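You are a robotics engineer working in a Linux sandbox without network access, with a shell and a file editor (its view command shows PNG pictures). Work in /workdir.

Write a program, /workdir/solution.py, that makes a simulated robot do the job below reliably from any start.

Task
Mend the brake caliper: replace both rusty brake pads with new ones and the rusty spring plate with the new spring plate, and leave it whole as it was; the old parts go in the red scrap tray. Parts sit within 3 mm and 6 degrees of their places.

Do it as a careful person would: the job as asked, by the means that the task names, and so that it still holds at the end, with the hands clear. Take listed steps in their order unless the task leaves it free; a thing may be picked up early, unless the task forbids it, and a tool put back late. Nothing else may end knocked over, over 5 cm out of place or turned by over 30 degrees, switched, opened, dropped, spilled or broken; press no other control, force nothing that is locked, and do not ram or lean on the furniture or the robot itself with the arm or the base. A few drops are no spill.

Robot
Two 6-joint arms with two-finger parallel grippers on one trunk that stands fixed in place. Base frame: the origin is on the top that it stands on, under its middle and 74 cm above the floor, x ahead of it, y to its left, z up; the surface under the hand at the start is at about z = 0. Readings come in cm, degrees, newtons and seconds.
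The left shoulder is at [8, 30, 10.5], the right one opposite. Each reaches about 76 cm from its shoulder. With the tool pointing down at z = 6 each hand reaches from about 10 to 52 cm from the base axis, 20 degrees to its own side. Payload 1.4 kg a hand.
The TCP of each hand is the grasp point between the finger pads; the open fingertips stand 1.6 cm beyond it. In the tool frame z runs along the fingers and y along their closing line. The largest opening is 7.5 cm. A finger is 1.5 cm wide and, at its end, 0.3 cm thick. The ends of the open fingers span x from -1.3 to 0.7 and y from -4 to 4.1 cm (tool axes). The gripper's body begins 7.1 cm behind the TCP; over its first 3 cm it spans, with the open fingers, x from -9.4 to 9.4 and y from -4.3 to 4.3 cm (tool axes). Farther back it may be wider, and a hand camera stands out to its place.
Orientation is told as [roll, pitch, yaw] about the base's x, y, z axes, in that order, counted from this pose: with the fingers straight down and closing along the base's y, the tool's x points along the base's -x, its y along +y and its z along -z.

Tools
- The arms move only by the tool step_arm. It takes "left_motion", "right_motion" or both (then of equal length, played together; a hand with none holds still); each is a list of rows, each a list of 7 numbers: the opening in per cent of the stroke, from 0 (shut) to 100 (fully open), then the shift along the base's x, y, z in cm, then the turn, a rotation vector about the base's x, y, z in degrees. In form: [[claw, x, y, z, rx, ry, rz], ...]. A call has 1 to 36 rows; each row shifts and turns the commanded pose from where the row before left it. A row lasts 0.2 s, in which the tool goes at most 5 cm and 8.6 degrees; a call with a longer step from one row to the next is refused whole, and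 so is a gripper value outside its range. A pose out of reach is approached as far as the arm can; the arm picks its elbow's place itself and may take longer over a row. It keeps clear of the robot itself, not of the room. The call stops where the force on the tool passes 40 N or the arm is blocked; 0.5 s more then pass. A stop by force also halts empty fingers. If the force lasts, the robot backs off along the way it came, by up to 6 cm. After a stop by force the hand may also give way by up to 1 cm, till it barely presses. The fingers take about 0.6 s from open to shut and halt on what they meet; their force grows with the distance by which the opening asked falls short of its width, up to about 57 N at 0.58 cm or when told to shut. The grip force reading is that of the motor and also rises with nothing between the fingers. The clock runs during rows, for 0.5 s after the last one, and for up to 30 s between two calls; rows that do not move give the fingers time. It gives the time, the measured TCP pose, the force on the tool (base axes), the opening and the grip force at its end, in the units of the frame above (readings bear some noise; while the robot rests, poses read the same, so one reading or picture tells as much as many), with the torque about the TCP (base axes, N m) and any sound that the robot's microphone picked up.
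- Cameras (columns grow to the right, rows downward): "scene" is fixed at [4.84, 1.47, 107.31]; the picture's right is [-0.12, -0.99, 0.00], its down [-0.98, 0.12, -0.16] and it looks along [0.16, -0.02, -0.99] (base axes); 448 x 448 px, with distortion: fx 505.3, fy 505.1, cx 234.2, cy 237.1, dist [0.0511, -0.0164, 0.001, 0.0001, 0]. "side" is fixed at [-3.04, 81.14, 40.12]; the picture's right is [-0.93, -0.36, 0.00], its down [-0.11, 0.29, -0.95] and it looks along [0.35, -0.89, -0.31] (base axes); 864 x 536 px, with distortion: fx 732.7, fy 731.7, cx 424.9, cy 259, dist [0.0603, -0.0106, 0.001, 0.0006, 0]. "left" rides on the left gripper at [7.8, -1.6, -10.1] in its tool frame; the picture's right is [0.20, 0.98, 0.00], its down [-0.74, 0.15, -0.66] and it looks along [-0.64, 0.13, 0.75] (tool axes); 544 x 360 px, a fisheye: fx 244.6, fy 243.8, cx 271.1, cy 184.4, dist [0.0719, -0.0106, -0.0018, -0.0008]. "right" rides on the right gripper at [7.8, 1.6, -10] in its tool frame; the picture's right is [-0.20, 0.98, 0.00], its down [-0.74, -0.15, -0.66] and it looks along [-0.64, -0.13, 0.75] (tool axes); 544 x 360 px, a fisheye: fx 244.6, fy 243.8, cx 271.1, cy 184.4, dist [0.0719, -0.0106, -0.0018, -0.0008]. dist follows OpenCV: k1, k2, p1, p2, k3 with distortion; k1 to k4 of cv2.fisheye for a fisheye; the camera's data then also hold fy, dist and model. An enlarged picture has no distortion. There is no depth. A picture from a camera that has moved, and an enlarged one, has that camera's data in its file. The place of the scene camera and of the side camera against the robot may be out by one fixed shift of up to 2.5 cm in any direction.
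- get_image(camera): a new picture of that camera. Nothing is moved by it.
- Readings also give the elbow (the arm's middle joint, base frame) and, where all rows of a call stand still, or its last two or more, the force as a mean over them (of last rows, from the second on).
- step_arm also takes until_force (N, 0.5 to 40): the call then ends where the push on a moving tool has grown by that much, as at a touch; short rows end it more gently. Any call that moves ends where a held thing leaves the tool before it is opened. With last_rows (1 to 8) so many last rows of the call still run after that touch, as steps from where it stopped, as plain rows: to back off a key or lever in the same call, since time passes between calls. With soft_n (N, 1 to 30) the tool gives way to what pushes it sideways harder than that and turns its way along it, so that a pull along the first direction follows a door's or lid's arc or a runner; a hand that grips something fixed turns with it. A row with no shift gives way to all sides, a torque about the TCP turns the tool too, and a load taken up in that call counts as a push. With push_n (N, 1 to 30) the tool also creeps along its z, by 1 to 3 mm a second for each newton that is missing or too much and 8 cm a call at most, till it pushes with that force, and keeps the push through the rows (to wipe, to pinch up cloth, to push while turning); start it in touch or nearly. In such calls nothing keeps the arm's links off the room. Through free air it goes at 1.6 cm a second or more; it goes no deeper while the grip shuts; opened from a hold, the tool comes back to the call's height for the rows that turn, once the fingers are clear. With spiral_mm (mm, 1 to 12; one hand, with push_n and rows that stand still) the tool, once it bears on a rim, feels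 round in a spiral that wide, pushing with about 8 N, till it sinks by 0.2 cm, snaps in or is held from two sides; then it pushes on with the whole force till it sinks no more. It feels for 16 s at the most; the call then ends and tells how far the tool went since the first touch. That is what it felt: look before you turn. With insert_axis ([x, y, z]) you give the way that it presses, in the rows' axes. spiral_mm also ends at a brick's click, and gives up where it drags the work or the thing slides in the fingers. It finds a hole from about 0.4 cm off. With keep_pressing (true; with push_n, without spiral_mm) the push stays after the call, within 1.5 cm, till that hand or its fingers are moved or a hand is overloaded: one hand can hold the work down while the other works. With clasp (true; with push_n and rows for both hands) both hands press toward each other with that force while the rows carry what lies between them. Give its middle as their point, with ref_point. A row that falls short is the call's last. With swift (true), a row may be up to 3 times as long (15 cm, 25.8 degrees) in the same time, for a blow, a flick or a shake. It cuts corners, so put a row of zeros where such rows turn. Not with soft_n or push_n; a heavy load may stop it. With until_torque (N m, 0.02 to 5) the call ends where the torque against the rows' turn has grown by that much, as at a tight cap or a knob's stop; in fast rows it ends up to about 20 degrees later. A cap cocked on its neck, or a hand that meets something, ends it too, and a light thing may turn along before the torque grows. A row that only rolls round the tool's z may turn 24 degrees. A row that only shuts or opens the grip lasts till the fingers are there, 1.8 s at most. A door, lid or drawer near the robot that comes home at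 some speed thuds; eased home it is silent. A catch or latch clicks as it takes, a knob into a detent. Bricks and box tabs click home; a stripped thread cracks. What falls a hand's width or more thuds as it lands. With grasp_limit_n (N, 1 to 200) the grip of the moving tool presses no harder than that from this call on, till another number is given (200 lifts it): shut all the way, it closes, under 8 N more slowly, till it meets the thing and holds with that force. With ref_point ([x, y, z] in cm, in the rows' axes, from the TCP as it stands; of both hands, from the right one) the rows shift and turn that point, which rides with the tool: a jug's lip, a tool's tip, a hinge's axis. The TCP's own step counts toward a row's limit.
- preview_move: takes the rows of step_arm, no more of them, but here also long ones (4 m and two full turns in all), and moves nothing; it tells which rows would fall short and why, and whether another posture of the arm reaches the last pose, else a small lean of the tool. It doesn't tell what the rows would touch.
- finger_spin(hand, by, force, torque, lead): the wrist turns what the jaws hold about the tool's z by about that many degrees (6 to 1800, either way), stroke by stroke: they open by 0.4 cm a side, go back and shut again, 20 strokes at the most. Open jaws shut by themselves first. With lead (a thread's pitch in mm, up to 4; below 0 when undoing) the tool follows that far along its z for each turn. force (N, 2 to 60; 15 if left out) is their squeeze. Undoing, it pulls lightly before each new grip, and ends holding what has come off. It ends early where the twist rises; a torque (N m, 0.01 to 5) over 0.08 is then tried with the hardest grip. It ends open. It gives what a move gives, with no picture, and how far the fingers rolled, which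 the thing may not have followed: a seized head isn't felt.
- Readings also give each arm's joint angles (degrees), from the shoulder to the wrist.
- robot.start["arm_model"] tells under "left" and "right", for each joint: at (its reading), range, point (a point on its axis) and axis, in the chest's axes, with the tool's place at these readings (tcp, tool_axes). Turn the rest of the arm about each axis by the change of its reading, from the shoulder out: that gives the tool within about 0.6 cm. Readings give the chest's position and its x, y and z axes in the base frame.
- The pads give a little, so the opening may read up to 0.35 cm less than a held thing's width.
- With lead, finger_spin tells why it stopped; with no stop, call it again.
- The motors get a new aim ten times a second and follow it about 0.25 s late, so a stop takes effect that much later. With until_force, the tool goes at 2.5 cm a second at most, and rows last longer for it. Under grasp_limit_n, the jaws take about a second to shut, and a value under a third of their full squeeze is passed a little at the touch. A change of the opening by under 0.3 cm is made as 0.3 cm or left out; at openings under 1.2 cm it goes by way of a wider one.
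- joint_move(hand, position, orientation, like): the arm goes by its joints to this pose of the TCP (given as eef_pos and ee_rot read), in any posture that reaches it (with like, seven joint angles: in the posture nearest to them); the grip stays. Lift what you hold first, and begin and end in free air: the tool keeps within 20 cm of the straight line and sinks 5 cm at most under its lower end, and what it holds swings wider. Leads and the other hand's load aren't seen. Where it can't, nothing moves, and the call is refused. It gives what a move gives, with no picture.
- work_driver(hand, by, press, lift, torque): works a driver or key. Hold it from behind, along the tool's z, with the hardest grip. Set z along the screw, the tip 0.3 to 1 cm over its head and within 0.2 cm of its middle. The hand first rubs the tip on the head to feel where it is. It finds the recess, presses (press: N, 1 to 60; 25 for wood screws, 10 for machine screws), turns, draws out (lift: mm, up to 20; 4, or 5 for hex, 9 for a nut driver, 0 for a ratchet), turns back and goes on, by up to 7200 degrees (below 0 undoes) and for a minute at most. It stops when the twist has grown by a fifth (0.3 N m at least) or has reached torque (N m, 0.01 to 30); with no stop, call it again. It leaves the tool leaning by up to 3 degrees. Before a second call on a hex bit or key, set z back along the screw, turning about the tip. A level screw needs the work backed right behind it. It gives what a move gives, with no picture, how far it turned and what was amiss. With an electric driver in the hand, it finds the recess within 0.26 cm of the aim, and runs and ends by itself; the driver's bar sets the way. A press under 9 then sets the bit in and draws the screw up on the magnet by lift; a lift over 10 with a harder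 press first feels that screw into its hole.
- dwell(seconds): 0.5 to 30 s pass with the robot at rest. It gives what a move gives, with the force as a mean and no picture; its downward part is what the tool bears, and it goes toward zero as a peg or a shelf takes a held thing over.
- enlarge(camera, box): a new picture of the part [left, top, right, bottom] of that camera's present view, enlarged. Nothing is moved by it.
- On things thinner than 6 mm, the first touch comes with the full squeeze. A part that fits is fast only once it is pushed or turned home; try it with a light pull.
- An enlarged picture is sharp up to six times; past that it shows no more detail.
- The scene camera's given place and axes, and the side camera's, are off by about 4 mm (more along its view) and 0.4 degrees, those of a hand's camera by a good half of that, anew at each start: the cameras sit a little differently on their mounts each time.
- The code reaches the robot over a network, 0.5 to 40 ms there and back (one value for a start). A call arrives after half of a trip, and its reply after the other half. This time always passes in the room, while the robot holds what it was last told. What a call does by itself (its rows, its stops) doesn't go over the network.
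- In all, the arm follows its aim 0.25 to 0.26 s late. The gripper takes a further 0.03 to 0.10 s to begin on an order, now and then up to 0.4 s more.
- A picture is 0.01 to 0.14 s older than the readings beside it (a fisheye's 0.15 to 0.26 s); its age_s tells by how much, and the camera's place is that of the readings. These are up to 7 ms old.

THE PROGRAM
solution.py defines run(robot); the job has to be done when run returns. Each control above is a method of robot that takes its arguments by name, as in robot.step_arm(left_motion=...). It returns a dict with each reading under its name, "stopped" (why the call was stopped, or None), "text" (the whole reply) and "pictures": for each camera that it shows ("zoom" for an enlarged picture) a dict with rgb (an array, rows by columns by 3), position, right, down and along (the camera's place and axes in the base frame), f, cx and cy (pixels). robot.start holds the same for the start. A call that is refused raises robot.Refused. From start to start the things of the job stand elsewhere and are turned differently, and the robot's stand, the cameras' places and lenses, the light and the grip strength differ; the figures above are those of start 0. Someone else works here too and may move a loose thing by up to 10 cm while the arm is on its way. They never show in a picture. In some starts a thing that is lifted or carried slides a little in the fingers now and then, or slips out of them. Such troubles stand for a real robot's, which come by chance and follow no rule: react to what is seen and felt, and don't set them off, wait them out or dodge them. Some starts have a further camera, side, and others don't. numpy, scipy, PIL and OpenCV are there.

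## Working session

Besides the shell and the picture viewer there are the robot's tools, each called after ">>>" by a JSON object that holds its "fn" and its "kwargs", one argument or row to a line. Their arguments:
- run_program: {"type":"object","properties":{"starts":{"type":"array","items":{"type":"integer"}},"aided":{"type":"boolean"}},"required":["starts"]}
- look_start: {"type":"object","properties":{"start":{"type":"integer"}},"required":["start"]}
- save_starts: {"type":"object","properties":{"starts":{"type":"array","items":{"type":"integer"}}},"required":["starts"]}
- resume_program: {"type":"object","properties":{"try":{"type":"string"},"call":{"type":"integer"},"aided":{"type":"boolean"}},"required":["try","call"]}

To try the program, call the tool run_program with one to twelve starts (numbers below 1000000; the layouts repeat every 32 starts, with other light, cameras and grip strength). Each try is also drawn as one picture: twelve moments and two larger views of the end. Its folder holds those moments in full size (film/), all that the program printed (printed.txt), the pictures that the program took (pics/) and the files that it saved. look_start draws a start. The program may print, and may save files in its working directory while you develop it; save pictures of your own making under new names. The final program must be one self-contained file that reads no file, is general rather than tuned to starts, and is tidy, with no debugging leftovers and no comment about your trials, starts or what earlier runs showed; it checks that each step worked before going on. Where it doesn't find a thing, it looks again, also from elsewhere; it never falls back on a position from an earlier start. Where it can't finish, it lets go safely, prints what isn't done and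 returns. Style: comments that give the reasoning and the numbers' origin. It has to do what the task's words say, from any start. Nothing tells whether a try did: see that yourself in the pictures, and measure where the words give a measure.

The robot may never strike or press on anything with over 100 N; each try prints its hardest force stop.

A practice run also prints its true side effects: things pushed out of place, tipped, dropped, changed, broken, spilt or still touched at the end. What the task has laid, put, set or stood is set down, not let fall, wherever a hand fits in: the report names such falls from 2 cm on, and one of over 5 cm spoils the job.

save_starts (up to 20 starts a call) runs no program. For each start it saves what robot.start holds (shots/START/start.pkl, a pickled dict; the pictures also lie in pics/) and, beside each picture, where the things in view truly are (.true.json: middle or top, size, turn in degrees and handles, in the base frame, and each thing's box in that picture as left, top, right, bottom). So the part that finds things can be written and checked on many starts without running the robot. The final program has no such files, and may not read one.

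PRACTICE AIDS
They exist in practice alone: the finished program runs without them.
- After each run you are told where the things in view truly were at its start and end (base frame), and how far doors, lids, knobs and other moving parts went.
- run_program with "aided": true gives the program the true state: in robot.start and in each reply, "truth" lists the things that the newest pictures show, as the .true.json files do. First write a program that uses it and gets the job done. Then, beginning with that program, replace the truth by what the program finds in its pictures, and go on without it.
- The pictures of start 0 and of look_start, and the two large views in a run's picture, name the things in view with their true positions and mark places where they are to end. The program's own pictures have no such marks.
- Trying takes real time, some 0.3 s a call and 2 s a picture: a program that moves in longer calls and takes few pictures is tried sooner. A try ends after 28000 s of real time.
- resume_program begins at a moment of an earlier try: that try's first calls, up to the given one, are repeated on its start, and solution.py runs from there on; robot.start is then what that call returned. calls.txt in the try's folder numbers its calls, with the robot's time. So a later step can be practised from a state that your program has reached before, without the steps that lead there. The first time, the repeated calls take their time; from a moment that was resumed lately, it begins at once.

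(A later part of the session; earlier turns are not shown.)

```bash
cd /workdir && cat src/d_parts.py src/d_things.py
```

```text
# ---------------------------------------------------------------------------
# The things of the job. Their sizes were measured in close-up pictures.
# The caliper's frame has its origin on the bench under its middle, x along the
# pins toward their heads, y along the pads and z up.
# ---------------------------------------------------------------------------

WALL_IN, WALL_OUT, WALL_TOP = 2.63, 4.0, 9.4  # the two walls that carry the pins
WINDOW, BRIDGE_TOP = 5.08, 9.0                # the bridges join the walls at y = +-WINDOW
DISC_TOP = 6.6
PAD_HEIGHT, PAD_PLATE, PAD_TAB = 8.8, 0.5, 2.4
HANDLE_HEIGHT, HANDLE_WIDTH = 3.4, 1.6        # the bow on the spring plate
SHAFT, HEAD, HEAD_RADIUS = 8.5, 2.2, 0.63     # a pin
TRAY_FLOOR, TRAY_RIM, TRAY_INSIDE = 0.4, 3.5, (10.2, 11.2)

# Where the parts sit in the caliper, and the new pads in their holder.
PAD_SEATS = [turn(z=a) @ move(2.57, 0, 2.8) for a in (0, 180)]
SPRING_SEAT = move(z=7.2)
PIN_SEATS = [move(WALL_OUT, y, 8.48) for y in (-3.8, 3.8)]
HOLDER_SEATS = [turn(z=a) @ move(3.56, 0, 0.4) for a in (0, 180)]


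def caliper_solids():
    x = (WALL_IN, WALL_OUT)
    quarter = plate(YELLOW, x, [(2.9, 1), (5.2, 1), (7.2, 4), (7.2, 8.4), (6.2, WALL_TOP), (3.3, WALL_TOP), (2.9, 9)])
    quarter += plate(YELLOW, x, [(1.8, 1), (2.9, 1), (2.9, 6.3), (1.8, 4.8)])
    quarter += turned(YELLOW, [(WALL_OUT, 2.0), (5.45, 2.0), (6.1, 1.6)], 3.9, 4.1)
    quarter += turned(BLACK, [(WALL_OUT, 0.68), (4.45, 0.68)], 6.3, 6.6, 6)
    quarter += block(YELLOW, (1.08, WALL_IN), (WINDOW, 6.4), (1, 6.8))
    bridge = plate(YELLOW, (-WALL_IN, WALL_IN), [(WINDOW, 6.8), (7.2, 6.8), (7.2, 8.4), (6.6, BRIDGE_TOP),
                                                 (WINDOW + 0.3, BRIDGE_TOP), (WINDOW, BRIDGE_TOP - 0.3)])
    return (bevelled(NAVY, (-8.5, 8.5), (-8.8, 8.8), (0, 1), 0.2) + mirrored(quarter, 0, 1) + mirrored(bridge, 1)
            + mirrored(block(YELLOW, x, (-1.8, 1.8), (1, 4.8)), 0) + block(GREY, (-1, 1), (-8, 8), (1, DISC_TOP)))


def pad_solids(stuff):
    """The origin is at the foot of the plate's back; the lining faces -x."""
    x, top = (-PAD_PLATE, 0), PAD_HEIGHT
    half = plate(stuff, x, [(1.2, 5.2), (1.8, 5.2), (1.2, 6)])
    half += plate(stuff, x, [(2.8, 5.2), (4.8, 5.2), (4.8, 6.2), (4.4, 6.6), (3.2, 6.6), (2.8, 6.2)])
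    tab = plate(stuff, x, [(-1.2, 5.2), (1.2, 5.2), (1.2, top - 0.5), (0.7, top), (-0.7, top), (-1.2, top - 0.5)])
    return (block(stuff, x, (-5, 5), (0, 5.2)) + tab + mirrored(half, 1)
            + bevelled(GREY, (-1.5, -PAD_PLATE), (-4.7, 4.7), (0, 4.4), 0.13))


def spring_solids(stuff):
    """The origin is under the handle; the wings, which the pins hold down, lie along y."""
    half = block(stuff, (-1.95, 1.95), (0.78, 1.6), (0, 0.14))
    half += plate(stuff, (-0.9, 0.9), [(1.6, 0), (1.46, 0.14), (2.0, 0.88), (2.05, 0.74)])
    half += block(stuff, (-0.9, 0.9), (2.0, 4.9), (0.74, 0.88))
    half += block(stuff, (-0.9, 0.9), (0.66, HANDLE_WIDTH / 2), (0, HANDLE_HEIGHT))
    return block(stuff, (-0.9, 0.9), (-0.66, 0.66), (HANDLE_HEIGHT - 0.14, HANDLE_HEIGHT)) + mirrored(half, 1)


def pin_solids():
    """The origin is on the axis where the head begins; the shaft points along -x."""
    return (turned(BLACK, [(0, HEAD_RADIUS), (HEAD - 0.2, HEAD_RADIUS), (HEAD, HEAD_RADIUS - 0.2)], 0, 0)
            + turned(STEEL, [(0, 0.24), (0.45 - SHAFT, 0.24), (-SHAFT, 0.04)], 0, 0))


def holder_solids():
    y = (-5.6, 5.6)
    return (block(WOOD, (-5, 5), y, (0, 0.4)) + block(WOOD, (-1.95, 1.95), y, (0.4, 2.35))
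            + mirrored(block(WOOD, (3.7, 5), y, (0.4, 2.35)), 0))


def tray_solids():
    (a, b), z = TRAY_INSIDE, (0, TRAY_RIM)
    return (block(RED, (-a, a), (-b, b), (0, TRAY_FLOOR)) + mirrored(block(RED, (a, 11), (-12, 12), z), 0)
            + mirrored(block(RED, (-a, a), (b, 12), z), 1))


def finger_solids():
    """In the tool's frame, shut: a blade that flares away from the camera. Rows are z, x from, x to, thickness."""
    cuts = [(1.6, -0.45, 0.7, 0.25), (0.3, -1.55, 0.8, 0.5), (-3.8, -5, 1.15, 2.2), (-5.3, -9.2, 1.5, 2.3)]
    rings = [[(x, y, z) for x in (x0, x1) for y in (0, thick)] for z, x0, x1, thick in cuts]
    return [(GREY, np.array(a + b, float)) for a, b in zip(rings, rings[1:])]


def palm_solids():
    """The rest of the hand: rail, housing, motor and the camera on its bracket."""
    return (block(GREY, (-9.4, 1.9), (-5.5, 5.5), (-7.1, -5.2)) + block(GREY, (-9.4, 1.9), (-4.3, 4.3), (-10.1, -7.1))
            + block(GREY, (-8, -0.4), (-3.8, 3.8), (-19, -10.1)))


CALIPER, HOLDER, TRAY, PIN = map(Shape, (caliper_solids(), holder_solids(), tray_solids(), pin_solids()))
OLD_PAD, NEW_PAD = Shape(pad_solids(RUST)), Shape(pad_solids(BLUE))
OLD_SPRING, NEW_SPRING = Shape(spring_solids(RUST)), Shape(spring_solids(STEEL))
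HEADS = Shape(sum((placed(pin_solids()[:1], T) for T in PIN_SEATS), []))
FINGERS = [Shape(mirrored(finger_solids(), 1)[k:k + 3]) for k in (0, 3)]
PALM = Shape(palm_solids())
CAMERA = Shape(block(GREY, (0, 9.6), (-2.9, 2.9), (-13, -9.8)))


# ---------------------------------------------------------------------------
# How the things lie and how they are held
# ---------------------------------------------------------------------------

TIP = 1.6  # the fingertips stand this far beyond the TCP
UP = np.array([0.0, 0.0, 1.0])
Grasp = collections.namedtuple("Grasp", "T thickness opening")  # T: the tool in the thing's frame


def tool(p, yaw, lean=0.0):
    """A tool pose: the hand camera looks along 'yaw', and the fingers lean that way."""
    return pose(p, rot((0, 0, yaw)) @ rot((0, -lean, 0)) @ DOWN)


def grasps(point, depth, yaws, leans, thickness, opening):
    """Grasps with the fingertips 'depth' beyond a point of the thing."""
    return [Grasp(tool(point, yaw, lean) @ move(z=depth - TIP), thickness, opening) for lean in leans for yaw in yaws]


def resting(shape, T, level=0.0):
    """Pose T, lifted or lowered until the shape touches that level."""
    return move(z=level - apply(T, shape.corners)[:, 2].min()) @ T


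class Thing:
    """offset is its pose in its carrier, the thing that it sits in, or else on the bench; None while not known."""

    rests = [np.eye(4)]               # how it can lie, the handiest way first
    twins = [np.eye(4), turn(z=180)]  # the turns that leave it as it was

    def __init__(self, name, shape, colour, carrier=None, offset=None, seat=None):
        self.name, self.shape, self.colour, self.points = name, shape, colour, shape.outline(0.7)
        self.carrier, self.offset, self.seat = carrier, offset, seat
        self.rests = [resting(shape, pose(-apply(T, shape.middle)) @ T) for T in self.rests]

    @property
    def T(self):
        if self.carrier is None:
            return self.offset
        return None if self.carrier.T is None else self.carrier.T @ self.offset

    def put(self, T, carrier=None):
        self.carrier, self.offset = carrier, T if carrier is None else inv(carrier.T) @ T

    def middle(self):
        return apply(self.T, self.shape.middle)


# Of a part: weight (N) is from the arm's sag; way_out is its straight way from its seat; 'proper'
# grasps suit the caliper, 'makeshift' ones serve to move it from where no proper one can be had;
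# tips are turns about its y from which it settles into a resting pose without falling far.

class Pad(Thing):
    weight, way_out, tips = 2.5, 7.4 * UP, (0, 38, -38, 46, -46)
    rests, twins = [np.eye(4), turn(y=-90), turn(y=90)], [np.eye(4)]
    # On the faces of the tab, down to the height of the ears; or, when it lies flat, on the tab's edges.
    proper = grasps((-PAD_PLATE / 2, 0, PAD_HEIGHT - 2.2), 0, (90, -90), (20, 25, 15, 30, 10), PAD_PLATE, 2.4)
    makeshift = (grasps((-PAD_PLATE / 2, 0, PAD_HEIGHT - 2.2), 0, (90, -90), (20, 5, 35, -10, -25), PAD_PLATE, 2.4)
                 + grasps((-PAD_PLATE / 2, 0, PAD_HEIGHT - 1.4), 0, (0, 180), (50, 65, 85, -50, -65, -85), PAD_TAB, 4.0))


class Spring(Thing):
    weight, way_out, tips = 0.4, 2.4 * UP, (0, 15, -15, 30, -30)
    rests = [np.eye(4), turn(y=108), turn(x=148.4)]  # upright, on its side, on the handle and a wing's end
    # On the handle. At a lean near 18 degrees the flared fingers have room between the pads' tabs.
    proper = grasps((0, 0, HANDLE_HEIGHT - 1.5), 0, (0, 180), (18, 22, 14), HANDLE_WIDTH, 2.8)
    makeshift = (grasps((0, 0, HANDLE_HEIGHT - 1.5), 0, (0,), (5, 30, -10, 45, -25, -40), HANDLE_WIDTH, 2.8)
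                 + grasps((0, 0, HANDLE_HEIGHT - 1.5), 0, (90,), (15, 0, 30, -15, -30), 1.8, 3.2)
                 + grasps((0, 0, HANDLE_HEIGHT - 1), 0.5, (0,), (60, -60, 75, -75, 100, -100), HANDLE_WIDTH, 2.8))


class Pin(Thing):
    weight, way_out = 0.3, np.array([SHAFT, 0, 0])
    rests, twins = [turn(y=-2.8)], [np.eye(4)]  # on the rim of its head and the end of its shaft
    # On the head, with the shaft under the camera; the bench keeps the fingertips from going deeper.
    proper = grasps((1.4, 0, 0), 0.5, (0,), (7, 12), 2 * HEAD_RADIUS, 3.0)
    pulling = grasps((1.4, 0, 0), 0.9, (0,), (10, 15, 20), 2 * HEAD_RADIUS, 3.0)
    makeshift = (grasps((1.4, 0, 0), 0.4, (0, 180), (10, 25, -5, 40), 2 * HEAD_RADIUS, 3.0)
                 + grasps((-1.5, 0, 0), 0.25, (0, 180), (10, 25), 0.48, 2.4))




class Bench:
    """The things of the job; those that sit in no other have yet to be found."""

    def __init__(self):
        self.caliper, self.tray = Thing("caliper", CALIPER, YELLOW), Thing("tray", TRAY, RED)
        self.holder = Thing("pad holder", HOLDER, BLUE)
        self.pins = [Pin("pin", PIN, STEEL, self.caliper, T, T) for T in PIN_SEATS]
        self.old = [Spring("rusty spring plate", OLD_SPRING, RUST, self.caliper, SPRING_SEAT, SPRING_SEAT)]
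        self.old += [Pad("rusty pad", OLD_PAD, RUST, self.caliper, T, T) for T in PAD_SEATS]
        self.pads = [Pad("new pad", NEW_PAD, BLUE, self.holder, *Ts) for Ts in zip(HOLDER_SEATS, PAD_SEATS)]
        self.spring = Spring("new spring plate", NEW_SPRING, STEEL, seat=SPRING_SEAT)
        self.things = [self.caliper, self.tray, self.holder, *self.pins, *self.old, *self.pads, self.spring]
```

```bash
cd /workdir && cat src/e_track.py src/f_chain.py
```

```text
# ---------------------------------------------------------------------------
# Fitting shapes to pictures by their edges
# ---------------------------------------------------------------------------

def cast(things, dirs):
    """Depth, material and normal of what rays meet; things are (shape, pose in the camera's frame)."""
    depth, stuff, normal = np.full(len(dirs), np.inf), np.full(len(dirs), GREY), np.zeros((len(dirs), 3))
    for shape, T in things:
        d, plane = shape.cast(inv(T)[:3, 3], dirs @ T[:3, :3])
        hit = d < depth
        depth[hit], stuff[hit] = d[hit], shape.material[plane[hit]]
        normal[hit] = shape.planes[plane[hit], :3] @ T[:3, :3].T
    return depth, stuff, normal


class Edges:
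    """Points along those edges of a shape that a picture should show."""

    def __init__(self, pic, shape, T, others=(), count=500):
        eye = inv(T)[:3, 3]
        facing = (shape.planes[:, :3] @ eye + shape.planes[:, 3] > 0)[shape.sides]
        normals = shape.planes[shape.sides, :3]
        sharp = (normals[:, 0] * normals[:, 1]).sum(1) < 0.88
        ends = shape.ends[(facing[:, 0] != facing[:, 1]) | (facing.all(1) & sharp)]
        # Cut the edges finely, then thin the pieces in view out to an even spacing in the picture.
        a, b = shape.corners[ends[:, 0]], shape.corners[ends[:, 1]]
        length = np.linalg.norm(b - a, axis=1)
        away = max(norm(eye - shape.middle) - 0.5 * shape.radius, 6.0)
        pieces = np.ceil(length / max(3 * away / pic.f[0], 0.04)).astype(int)
        edge = np.repeat(np.arange(len(ends)), pieces)
        share = (np.arange(len(edge)) - np.repeat(np.cumsum(pieces) - pieces, pieces) + 0.5) / pieces[edge]
        step = (b - a)[edge]
        P = a[edge] + step * share[:, None]
        X = apply(T, P)
        uv = pic.pixels(X)
        tangent = pic.pixels(apply(T, P + step / pieces[edge, None])) - uv
        size = np.linalg.norm(tangent, axis=1) * (pic.inside(uv, 5) & (X[:, 2] > 1))
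        spacing = max(size.sum() / (2.2 * count), 2.5)
        keep = np.flatnonzero(np.diff(np.floor(np.r_[0, np.cumsum(size)] / spacing)) > 0)
        P, X, uv, across = P[keep], X[keep], uv[keep], unit(tangent[keep, ::-1] * (1, -1))
        # An edge shows where nothing hides it and the two sides of it differ.
        things, far = [(shape, T), *others], np.linalg.norm(X, axis=1)
        side = max(0.6, 0.02 * pic.f[0] / away)
        d0, s0, n0 = cast(things, pic.rays(uv - side * across))
        d1, s1, n1 = cast(things, pic.rays(uv + side * across))
        near = np.minimum(d0, d1)
        jump = np.maximum(d0, d1) > near + 0.5
        shows = (np.abs(near - far) < 0.1 + 5 * side * far / pic.f[0])
        shows &= jump | (s0 != s1) | ((n0 * n1).sum(1) < 0.88)
        self.P, self.uv, self.across = P[shows], uv[shows], across[shows]
        self.change, self.spacing = TINTS[s1[shows]] - TINTS[s0[shows]], spacing
        self.worth = np.where((s0 == RED) & (s1 == RED), 0.3, 1.0)[shows]  # the tray's inner edges are round and faint

    def strength(self, slope):
        """How well slopes (point, place, feature) across the edges suit the materials beside them."""
        hue = self.change[:, 1:]
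        coloured = np.linalg.norm(hue, axis=1) > 0.25
        along = (slope[..., 1:] * unit(hue)[:, None].astype(np.float32)).sum(-1)
        light = np.abs(slope[..., 0])
        # Between colours, the hue must change the right way; elsewhere any change counts.
        by_hue = np.maximum(along + 0.25 * light, 0)
        by_light = np.sqrt(light ** 2 + 0.3 * (slope[..., 1:] ** 2).sum(-1))
        return np.where(coloured[:, None], by_hue, 0.8 * by_light)

    def candidates(self, pic, reach, blur):
        """The offsets (pixels) and weights of the likely edges across each point."""
        step = max(0.5, blur / 2)
        at = np.arange(-np.ceil(reach / step) - 2, np.ceil(reach / step) + 3) * step
        line = self.uv[:, None] + at[None, :, None] * self.across[:, None]
        aside = (self.across[:, ::-1] * (1, -1) * min(0.33 * self.spacing, 3))[:, None]
        image = pic.features(blur)
        profile = sum(sample(image, line + k * aside) for k in (-1, 0, 1)) / 3
        s = self.strength((profile[:, 2:] - profile[:, :-2]) * (1.25 * (blur + 0.5) / step))
        left, mid, right = s[:, :-2], s[:, 1:-1], s[:, 2:]
        peak = (mid > left) & (mid >= right) & pic.inside(line[:, 2:-2], 1)
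        offset = at[2:-2] + step * 0.5 * (left - right) / np.minimum(left - 2 * mid + right, -1e-9)
        weight = np.where(peak, mid ** 2 / (mid ** 2 + 0.12 ** 2), 0)
        best = np.argsort(-weight, axis=1)[:, :6]
        return np.take_along_axis(np.where(peak, offset, 0), best, 1), np.take_along_axis(weight, best, 1)

    def rates(self, pic, T):
        """Pixels by which each edge goes across itself per unit of the six shifts and turns of pose T."""
        base = pic.pixels(apply(T, self.P))
        moved = [pic.pixels(apply(T @ twist(d), self.P)) - base for d in np.eye(6) * 0.01]
        return np.stack([(m * self.across).sum(1) for m in moved], 1) / 0.01

    def best_shift(self, pic, reach, blur):
        """The shift in the picture that lays the most edges on seen ones."""
        image, across = pic.features(blur), self.across.astype(np.float32)
        gx, gy = (cv2.Sobel(image, cv2.CV_32F, k, 1 - k) * (0.31 * (blur + 0.5)) for k in (1, 0))
        a = np.arange(-np.ceil(reach / blur), np.ceil(reach / blur) + 1) * blur
        shifts = np.stack(np.meshgrid(a, a), -1).reshape(-1, 2)
        uv = self.uv[:, None] + shifts
        s = self.strength(sample(gx, uv) * across[:, :1, None] + sample(gy, uv) * across[:, 1:, None]) ** 2
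        score = np.average(s / (s + 0.15 ** 2) * pic.inside(uv), 0, self.worth)
        return shifts[score.argmax()], score.max()


def doubt(sizes, about=np.eye(4)):
    """The covariance of a pose whose shifts and turns have these doubts in the frame 'about' of its own."""
    R, A = about[:3, :3], np.zeros((6, 6))
    A[:3, :3] = A[3:, 3:] = R
    A[:3, 3:] = np.radians(np.cross(about[:3, 3], R.T).T)
    return A @ np.diag(np.square(sizes)) @ A.T


class Fit:
    """A shape's pose T, as fitted to a picture from a guess.

    slack: how far off (cm) the guess may be. prior: the covariance of the guess in the shape's own
    six shifts and turns. others: (shape, pose) of what may hide it or lie behind it.
    score is the share of its edges that the picture shows; spread the covariance of the pose.
    """

    def __init__(self, pic, shape, guess, others, slack, prior):
        self.T, self.score, self.count, self.spread = guess, 0.0, 0, prior
        first = T = inv(pic.T) @ guess
        others = [(s, inv(pic.T) @ M) for s, M in others]
        scale = pic.f[0] / norm(apply(T, shape.middle))
        finest = max(1.0, 0.025 * scale)  # the models are true to about 0.025 cm
        width, stiffness = max(0.5 * slack * scale, finest), np.linalg.inv(self.spread)
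        if width > 4 * finest:
            edges, blur = Edges(pic, shape, T, others, 300), max(1.5, width / 8)
            if len(edges.P) < 12:
                return
            shift, _ = edges.best_shift(pic, 2 * width, blur)
            middle = edges.P.mean(0)
            rate = (pic.pixels(apply(T, middle + 0.01 * np.eye(3))) - pic.pixels(apply(T, middle))).T / 0.01
            gain = self.spread[:3, :3] @ rate.T
            T = T @ pose(gain @ np.linalg.solve(rate @ gain + np.eye(2), shift))
            width = max(3 * blur, 2 * finest)
        for w in np.geomspace(width, finest, 2 + int(2 * np.log(width / finest))):
            edges = Edges(pic, shape, T, others, 800)
            if len(edges.P) < 12:
                return
            offset, weight = edges.candidates(pic, 2.5 * w, round(max(0.7, w / 3), 1))
            J, x, strayed = edges.rates(pic, T), np.zeros(6), gap(np.eye(4), inv(first) @ T)
            for k in range(6):
                like = weight * np.exp(-0.5 * ((offset - (J @ x)[:, None]) / (w * (1 - 0.07 * k))) ** 2)
                total = like.sum(1)
                seen = (like * offset).sum(1) / (total + 1e-9)
                belief = total / (total + 0.15) / (10 * w * w)  # some ten neighbours err together
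                H = J.T @ (J * belief[:, None]) + stiffness
                x = np.linalg.solve(H, J.T @ (belief * seen) - stiffness @ strayed)
            T = T @ twist(x)
        self.T, self.count, self.spread = pic.T @ T, len(J), np.linalg.inv(H)
        self.score = np.average(like.max(1), weights=edges.worth)


# ---------------------------------------------------------------------------
# An arm's geometry
# ---------------------------------------------------------------------------

JOINTS = [0, 1, 3, 4, 5, 6]  # the third of the seven readings is no joint


def read_pose(reply, side):
    R = Rotation.from_euler("xyz", reply[side + "_ee_rot"], degrees=True).as_matrix()
    return pose(reply[side + "_eef_pos"], R @ DOWN)


class Chain:
    def __init__(self, start, side):
        model, chest = start["arm_model"][side], pose(start["chest position"], square(np.array(start["chest axes"]).T))
        self.home = np.array(model["at"])[JOINTS]
        self.low, self.high = np.array(model["range"])[JOINTS].T
        self.low[2] = 30  # the elbow is straight at 14 degrees, and near there the robot's rows fall short
        self.points = apply(chest, np.array(model["point"])[JOINTS])
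        self.axes = unit(np.array(model["axis"])[JOINTS]) @ chest[:3, :3].T
        self.rest = chest @ pose(model["tcp"], square(np.array(model["tool_axes"]).T))
        self.base = self.points[0]

    def mounted(self, M, zero):
        """The same arm on a mount that is off by M, with joints that read less than they are by 'zero'."""
        other = copy.copy(self)
        other.points, other.axes, other.rest = apply(M, self.points), self.axes @ M[:3, :3].T, M @ self.rest
        other.low, other.high = self.low + zero, self.high + zero
        return other

    def walk(self, q):
        """The tool's pose, and each joint's point and axis, at joint angles q."""
        R, p, points, axes = np.eye(3), np.zeros(3), [], []
        for point, axis, angle in zip(self.points, self.axes, q - self.home):
            points.append(R @ point + p)
            axes.append(R @ axis)
            R = R @ rot(axis * angle)
            p = points[-1] - R @ point
        return pose(p, R) @ self.rest, np.array(points), np.array(axes)

    def forward(self, q):
        return self.walk(q)[0]

    def margin(self, q):
        return np.minimum(q - self.low, self.high - q).min()

    def solve(self, T, q=None):
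        """Joint angles for pose T, and their least distance from a limit (very low if out of reach)."""
        if q is None:
            q = self.home.copy()
            to, was = T[:3, 3] - 24 * T[:3, 2] - self.base, self.rest[:3, 3] - self.base
            q[0] += np.degrees(np.arctan2(to[1], to[0]) - np.arctan2(was[1], was[0])) * self.axes[0, 2]
        q = np.array(q, float)
        for _ in range(30):
            F, points, axes = self.walk(q)
            d = gap(F, T)
            miss = np.r_[d[:3], 20 * np.radians(d[3:])]  # a radian counts as the hand's length
            if norm(miss) < 0.005:
                q -= 360 * np.round((q - (self.low + self.high) / 2) / 360)
                return q, self.margin(q)
            J = np.vstack([np.cross(axes, F[:3, 3] - points).T, 20 * axes.T])
            step = np.degrees(np.linalg.solve(J.T @ J + 0.3 * np.eye(6), J.T @ miss))
            q += step * min(1, 30 / np.abs(step).max())
        return q, -90.0
```

```bash
cd /workdir && cat src/g_arm.py src/h_plan.py
```

```text
# ---------------------------------------------------------------------------
# The working arm: its calibration and its moves
# ---------------------------------------------------------------------------

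class Trouble(Exception):
    """A step did not go as meant."""


STROKE = 7.5
# Degrees by which friction keeps each joint behind its aim; the aim leads by as much.
LAG = np.array([0.09, 0.19, 0.17, 0.6, 0.6, 0.63])
# Degrees by which the play in its gear keeps each link behind its motor.
PLAY = np.array([0.13, 0.03, 0.02, 0.01, 0.06, 0.05])
# Degrees per N m by which each motor stays behind its aim, and by which each link stays behind its motor.
YIELD = 1 / np.array([5.3, 5.3, 5.3, 0.24, 0.24, 0.24])
FLEX = np.array([0.07, 0.07, 0.07, 0.26, 0.3, 0.3])
# The unknowns of the calibration, and their doubt before the first picture: the joints' zeros,
# the give of the outer four per N m of weight, the arm's mount, the camera's mount, and the
# x, y and yaw of the caliper, which is bolted down and so serves as the yardstick.
ZERO, GIVE, MOUNT, EYE, MARK = slice(0, 6), slice(6, 10), slice(10, 16), slice(16, 22), slice(22, 25)
DOUBT = np.array([1.5, 1.5, 1.5, 2.5, 2.5, 2.5, 0.15, 0.25, 0.3, 0.3, 0.7, 0.7, 0.7, 1, 1, 0.5,
                  0.2, 0.25, 0.3, 0.22, 0.22, 0.22, 5, 5, 10])


class Arm:
    """Poses and joint angles given to and by this class are the true ones, not the readings."""

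    def __init__(self, robot, side):
        self.robot, self.side = robot, side
        self.chain, self.real = Chain(robot.start, side), Chain(robot.start, side)
        self.error, self.doubt = np.zeros(25), np.diag(DOUBT ** 2)
        self.error[GIVE] = 0.1, 0.4, 0.5, 0.8
        self.drift, self.effort, self.heading = np.zeros(6), np.zeros(6), np.zeros(6)
        self.burden, self.opening, self.rested, self.aligned = (0.0, np.zeros(3)), STROKE, True, False
        self.take(robot.start)
        self.aim = read_pose(robot.start, side)
        self.lens = Picture(robot.start["pictures"][side])
        self.eye = inv(self.aim) @ self.lens.T

    def locate(self, read):
        self.reading = self.chain.solve(read, self.reading)[0]
        self.q = self.reading + self.bend(self.reading, self.error)
        self.T = self.real.forward(self.q)

    def take(self, reply):
        self.reading = np.array(reply[self.side + "_joint angles"])[JOINTS]
        self.locate(read_pose(reply, self.side))
        self.width = reply[self.side + "_finger_gap"]
        self.force = np.array(reply[self.side + "_ft_force"])
        self.text = reply["text"]

    # -- calibration

    def torque(self, q):
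        """What the motors exert beyond the arm's own weight; burden is a held thing's weight and its middle."""
        T, points, axes = self.chain.walk(q)
        return self.effort + np.cross(axes, apply(T, self.burden[1]) - points)[:, 2] * self.burden[0] / 100

    def bend(self, q, error):
        """True less read joint angles."""
        T, points, axes = self.chain.walk(q)
        # Rough middles and masses (kg) of the forearm, the two wrist motors and the hand.
        middles = np.array([(points[2] + points[3]) / 2, points[3], points[4], T[:3, 3] - 11 * T[:3, 2]])
        weights = np.outer([0.9, 0.4, 0.35, 0.8], (0, 0, -0.1))
        load = [axes[j] @ np.cross(middles[j - 2:] - points[j], weights[j - 2:]).sum(0) for j in range(2, 6)]
        return error[ZERO] + np.r_[0, 0, error[GIVE] * load] - FLEX * self.torque(q) - PLAY * self.heading

    def camera(self, error):
        q = self.reading + self.bend(self.reading, error)
        return twist(error[MOUNT]) @ self.chain.forward(q) @ self.eye @ twist(error[EYE])

    def learn(self, pic, fit, is_mark):
        """A Kalman step from a fit of the caliper, or of a thing that stands level on the bench."""
        seen = inv(pic.T) @ fit.T
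        level = flat(*fit.T[:2, 3], yaw_of(fit.T))

        def miss(error):
            return gap(np.eye(4), inv(flat(*error[MARK]) if is_mark else level) @ self.camera(error) @ seen)

        # The model is not exact, so what was learnt in other postures counts for a little less.
        self.doubt[ZERO, ZERO] += np.diag(np.square(0.1 * LAG))
        r = miss(self.error)
        J = np.stack([miss(self.error + 0.01 * d) - r for d in np.eye(25)], 1) / 0.01
        # Play in the joints leaves about 0.04 cm and 0.15 degrees unexplained.
        noise = fit.spread + np.diag(np.square([0.04] * 3 + [0.15] * 3))
        if not is_mark:
            noise += np.diag([1e4, 1e4, 0, 0, 0, 1e4])
        weight = np.linalg.inv(J @ self.doubt @ J.T + noise)
        if r @ weight @ r > 60:  # far beyond chance for six numbers: a wrong fit
            return False
        gain = self.doubt @ J.T @ weight
        self.error, self.doubt = self.error - gain @ r, self.doubt - gain @ J @ self.doubt
        self.real = self.chain.mounted(twist(self.error[MOUNT]), self.error[ZERO])
        self.locate(self.chain.forward(self.reading))
        pic.T = self.camera(self.error)
        fit.T = pic.T @ seen
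        return True

    def picture(self, points=None):
        if not self.rested:  # the soft joints creep on, and a picture is a quarter of a second old
            self.take(self.robot.dwell(seconds=0.7))
            self.rested = True
        pic = shoot(self.robot, self.side, self.lens, self.camera(self.error), points)
        self.locate(pic.T @ inv(self.eye))
        pic.T = self.camera(self.error)
        return pic

    # -- moves

    def send(self, steps):
        rows = [[100 * self.opening / STROKE, *map(float, d)] for d in steps]
        for i in range(0, len(rows), 36):
            reply = self.robot.step_arm(**{self.side + "_motion": rows[i:i + 36]})
            self.take(reply)
            self.rested = False
            stop = reply["stopped"] or ("out of reach" in self.text and "a row was out of reach")
            if stop:  # the next rows then count from where the tool is
                self.aim, self.effort = read_pose(reply, self.side), np.zeros(6)
                self.locate(self.aim)
                raise Trouble(f"the move was stopped: {stop}")

    def jaws(self, opening):
        self.opening = opening
        self.send([np.zeros(6)])

    def play(self, path, rest=0, effort=np.zeros(6)):
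        """Go through joint angles, a row each, and rest for some rows; effort is torque to exert besides."""
        steps, last, travel, self.effort = [], self.q, np.zeros(6), effort
        for q in path:
            travel = np.clip(travel + q - last, -0.4, 0.4)
            self.heading = np.clip(self.heading + (q - last) / 0.15, -1, 1)
            lead = LAG * np.tanh(travel / 0.2) + self.drift + YIELD * self.torque(q)
            aim = self.chain.forward(q - self.bend(q, self.error) + lead)
            d = gap(self.aim, aim)
            n = int(max(norm(d[:3]) / 4.9, norm(d[3:]) / 8.5)) + 1
            steps += [d / n] * n
            self.aim, last = aim, q
        self.send(steps + [np.zeros(6)] * rest)

    def sail(self, path, rest=0):
        """Play a path through free air; its miss at the end is partly lasting, and is allowed for from then on."""
        self.play(path, rest)
        if norm(gap(self.real.forward(path[-1]), self.T)[:3]) > 1.5:  # more than friction and sag explain
            raise Trouble("something is in the way")
        self.drift = np.clip(self.drift + 0.35 * (path[-1] - self.q), -1, 1)

    def bear(self, R, force, point):
        """Exert a pure force at a point of the tool, from where it is, while holding its axes at R.

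        The wrist is so soft that a plain lead of the aim would tip the hand by a degree a newton.
        """
        at = apply(self.T, point)
        q = self.angles(pose(at - R @ point, R))
        _, points, axes = self.real.walk(q)
        self.play([q], rest=1, effort=np.cross(axes, at - points) @ force / 100)

    def angles(self, T, near=None):
        q, margin = self.real.solve(T, self.q if near is None else near)
        if margin < 0.5:
            raise Trouble("a pose is out of reach")
        return q

    def glide(self, *goals, pace=1.0, rest=0):
        """Straight lines through poses, at about 'pace' cm a row."""
        path, last = [self.q], self.T
        for goal in goals:
            d = gap(last, goal)
            n = int(max(norm(d[:3]), norm(d[3:]) / 3) / pace) + 1
            for k in range(1, n + 1):
                path.append(self.angles(nudge(last, d * k / n), path[-1]))
            last = goal
        self.sail(path[1:], rest)

    def travel(self, corners, pace):
        """Straight lines in joint space, starting and ending gently."""
        corners = np.array([self.q, *corners])
        length = np.r_[0, np.cumsum(np.abs(np.diff(corners, axis=0) * (1.3, 1.3, 1, 1, 1, 0.6)).max(1) + 1e-6)]
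        n = int(length[-1] / pace) + 3
        at = np.cumsum(np.minimum(np.minimum(np.arange(1, n + 1), np.arange(n, 0, -1)), 3))
        self.sail(np.stack([np.interp(at / at[-1] * length[-1], length, c) for c in corners.T], 1), rest=1)

    def settle(self, goal, tolerance=0.1, point=(0, 0, 0)):
        """In free air, go to a pose, and correct until a point that rides with the tool is where it should be."""
        for _ in range(5):
            self.glide(goal)
            if norm(apply(goal, point) - apply(self.T, point)) < tolerance and norm(gap(goal, self.T)[3:]) < 0.7:
                break

    def push(self, start, shift, step, give):
        """Go from a pose along a line, a step a call; stop where the tool stays behind by more than 'give'."""
        n = int(np.ceil(norm(shift) / step))
        for k in range(1, n + 1):
            goal = pose(np.multiply(shift, k / n)) @ start
            self.play([self.angles(goal)])
            if gap(self.T, goal)[:3] @ unit(shift) > give:
                return False
        return True

    def drive(self, R, point, way, length, force):
        """Move a point of the tool along 'way' against a tight fit, with a force that grows until it yields.

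        It ends after 'length', at a snap or at the most force that the soft wrist can lead by, and
        tells how far the point has gone.
        """
        start, gone = apply(self.T, point), 0.0
        for _ in range(40):
            self.bear(R, force * way, point)
            step = (apply(self.T, point) - start) @ way - gone
            gone += step
            if gone > length or force > 27 or "snap" in self.text or "pop" in self.text:
                break
            force = max(1.0, force + (2 if step < 0.08 else 2.5 * (0.45 - step)))
        return gone, force


# ---------------------------------------------------------------------------
# Keeping clear
# ---------------------------------------------------------------------------

FINGER_POINTS = [finger.outline(0.4) for finger in FINGERS]
PALM_POINTS = np.vstack([PALM.outline(1.5), CAMERA.outline(1.5)])


def hand_shapes(T, width):
    """What of the hand can hide things from its camera."""
    return [(FINGERS[0], T @ move(y=width / 2)), (FINGERS[1], T @ move(y=-width / 2)), (PALM, T)]


def rod(a, b, radius):
    """A solid around a line, for the robot's own links."""
    ball = radius * unit([v for v in itertools.product((-1, 0, 1), repeat=3) if any(v)])
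    return [(GREY, np.vstack([ball + a, ball + b]))]


def arm_shape(arm):
    T, joints, _ = arm.real.walk(arm.q)
    line = [joints[0] * (1, 1, 0), *joints[1:], T[:3, 3]]
    return Shape(sum((rod(a, b, 6) for a, b in zip(line, line[1:])), []))


FOOT, POLE = Shape(rod((0, 0, 0), (0, 0, 5), 6.5)), Shape(rod((0, 0, 0), (0, 0, 100), 3))  # the trunk


def distance(P, radius, obstacles, enough):
    """The least distance of balls at P from the obstacles, counted up to 'enough'."""
    least = enough
    for shape, T in obstacles:
        local = (P - T[:3, 3]) @ T[:3, :3]
        near = np.maximum(shape.low - local, local - shape.high).max(1) - radius < least
        if near.any():
            least = min(least, (shape.distance(local[near]) - radius[near]).min())
    return least


class Planner:
    """Where the working arm may go among the things whose places are known."""

    def __init__(self, arm, things):
        self.arm, self.things, self.fixed = arm, things, [(FOOT, np.eye(4))]
        self.held, self.grip = None, None  # the thing in the hand, and its pose in the tool's frame

    def obstacles(self, *without):
        known = [t for t in self.things if t.T is not None and t is not self.held and t not in without]
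        return [(t.shape, t.T) for t in known] + self.fixed + [(POLE, np.eye(4))]

    def room(self, q, width, obstacles, load=None, enough=3.0):
        """The least distance of the arm, and of points that it carries, from the obstacles, the bench and itself."""
        T, joints, axes = self.arm.real.walk(q)
        hand = [FINGER_POINTS[0] + (0, width / 2, 0), FINGER_POINTS[1] - (0, width / 2, 0), PALM_POINTS]
        hand = apply(T, np.vstack(hand + ([] if load is None else [load])))
        # The links are 8 cm thick; the wrist's yaw motor stands out along its axis.
        links = np.vstack([np.linspace(joints[1], joints[2], 6)[2:], np.linspace(joints[2], joints[3], 7),
                           joints[4] + 1.5 * axes[4]])
        P, radius = np.vstack([hand, links]), np.r_[np.zeros(len(hand)), np.full(len(links), 4.5)]
        own = np.vstack([np.linspace(joints[1], joints[2], 7), joints[0] - (0, 0, 3), joints[0]])
        itself = cdist(hand[::3], own).min() - 5.0
        bench = (P[:, 2] - radius).min() + 0.3  # its height is known well, so fingertips may come close
        return distance(P, radius, obstacles, min(enough, itself, bench))

    def allows(self, poses, width, without=(), load=None, room=0.3, margin=3.0):
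        """Whether the arm reaches all these poses, that far from its joints' limits and from the other things."""
        qs = []
        for T in poses:
            q, spare = self.arm.real.solve(T, qs[-1] if qs else None)
            if spare < margin:
                return False
            qs.append(q)
        obstacles = self.obstacles(*without)
        return all(self.room(q, width, obstacles, load, room) >= room for q in qs)

    def load(self):
        return None if self.held is None else apply(self.grip, self.held.points)

    def bearing(self, p):
        to = np.asarray(p)[:2] - self.arm.real.base[:2]
        return np.degrees(np.arctan2(to[1], to[0]))

    def raised(self, q, height, radius=None):
        """Joint angles with the tool at least that high, and that far out, leaning outward as far as the wrist needs."""
        T = self.arm.real.forward(q)
        heading, out = rot((0, 0, self.bearing(T[:3, 3]))), radius - norm(T[:2, 3] - self.arm.real.base[:2]) if radius else 0
        if T[2, 3] >= height and out == 0:
            return q
        for lean in range(0, 50, 7):
            up = pose((*T[:2, 3], max(height, T[2, 3])) + out * heading[:, 0], rot(-lean * heading[:, 1]) @ T[:3, :3])
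            solved, margin = self.arm.real.solve(up, q)
            if margin > 3:
                return solved
        return None

    def route(self, start, goal):
        """Corners of a free way between joint angles, or None; it goes up, over and down."""
        width, load, obstacles = max(self.arm.opening, self.arm.width), self.load(), self.obstacles()
        ends = [self.room(q, width, obstacles, load) for q in (start, goal)]
        low = min(self.arm.real.forward(q)[2, 3] for q in (start, goal))
        far = norm(gap(*map(self.arm.real.forward, (start, goal)))[:2]) > 8
        # Long ways lead over the tallest loose things (9.2 cm), as these may have been moved.
        level = 12 + (2 if load is None else max(2, load[:, 2].max())) if far else low
        best, best_spare = None, -1.5
        for radius, height in itertools.product((None, 28, 22, 38), level + np.array([0, 3, 6, 10, 14])):
            corners = [start, self.raised(start, height, radius), self.raised(goal, height, radius), goal]
            if any(q is None for q in corners):
                continue
            qs = np.vstack([np.linspace(a, b, int(np.abs(b - a).max() / 2.5) + 2) for a, b in zip(corners, corners[1:])])
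            P = np.array([self.arm.real.forward(q)[:3, 3] for q in qs])
            # Near its ends a way cannot have more room than the ends have.
            wanted = np.minimum(2.0, np.minimum(*[end + 0.25 * np.linalg.norm(P - p, axis=1) - 0.3
                                                  for end, p in zip(ends, P[[0, -1]])]))
            room = np.array([self.room(q, width, obstacles, load, 2.0) for q in qs])
            if (room >= wanted - 1e-6).all():
                return corners[1:]
            if (room - wanted).min() > best_spare and (room > np.minimum(wanted - 0.2, 0.3)).all():
                best, best_spare = corners[1:], (room - wanted).min()
        return best

    def detours(self, start, goal):
        """Free ways: the direct one, then those by way of a high pose where the hand has room to turn about."""
        yield self.route(start, goal)
        for bearing in (self.bearing(self.arm.real.forward(goal)[:3, 3]), 0):
            hub = self.arm.real.solve(flat(*self.arm.real.base[:2], bearing) @ tool((24, 0, 26), 0, 32))[0]
            there, back = self.route(start, hub), self.route(hub, goal)
            yield there and back and there + back

    def eased(self, T, point=None, axis=None):
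        """Pose T, tipped about a point (and a level axis) no more than the wrist needs to reach it."""
        point = T[:3, 3] if point is None else point
        outward = -rot((0, 0, self.bearing(point)))[:, 1]
        axis = outward if axis is None else axis * np.sign(axis @ outward)
        for angle in range(0, 41, 4):
            tipped = pose(point) @ turn(*angle * axis) @ pose(-point) @ T
            if self.arm.real.solve(tipped)[1] > 4:
                return tipped
        return T

    def go(self, T):
        q, margin = self.arm.real.solve(T)
        if margin < 0.5:
            raise Trouble("a pose is out of reach")
        corners = next(filter(None, self.detours(self.arm.q, q)), None)
        if corners is None:
            raise Trouble("no free way was found")
        self.arm.travel(corners, pace=7 if self.held is None else 5)

    def vantage(self, target, away, spin=0, out=22, aside=0):
        """A free pose that has the target 'away' cm beyond the fingers, where the camera sees it well."""
        for more, less, farther in [(0, 1, 0), (8, 1, 0), (0, 0.7, 2), (16, 0.7, 0), (8, 0.4, 4), (25, 0.4, 4), (-10, 0, 4),
                                    (15, 0, 8), (35, 0, 8)]:
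            R = rot((0, 0, self.bearing(target))) @ rot((aside * less, -out - more, 0)) @ rot((0, 0, spin * less)) @ DOWN
            T = pose(target - (away + farther) * R[:, 2], R)
            q, margin = self.arm.real.solve(T)
            if margin > 4 and self.room(q, STROKE, self.obstacles(), self.load()) > 2.5:
                return T
        return None
```

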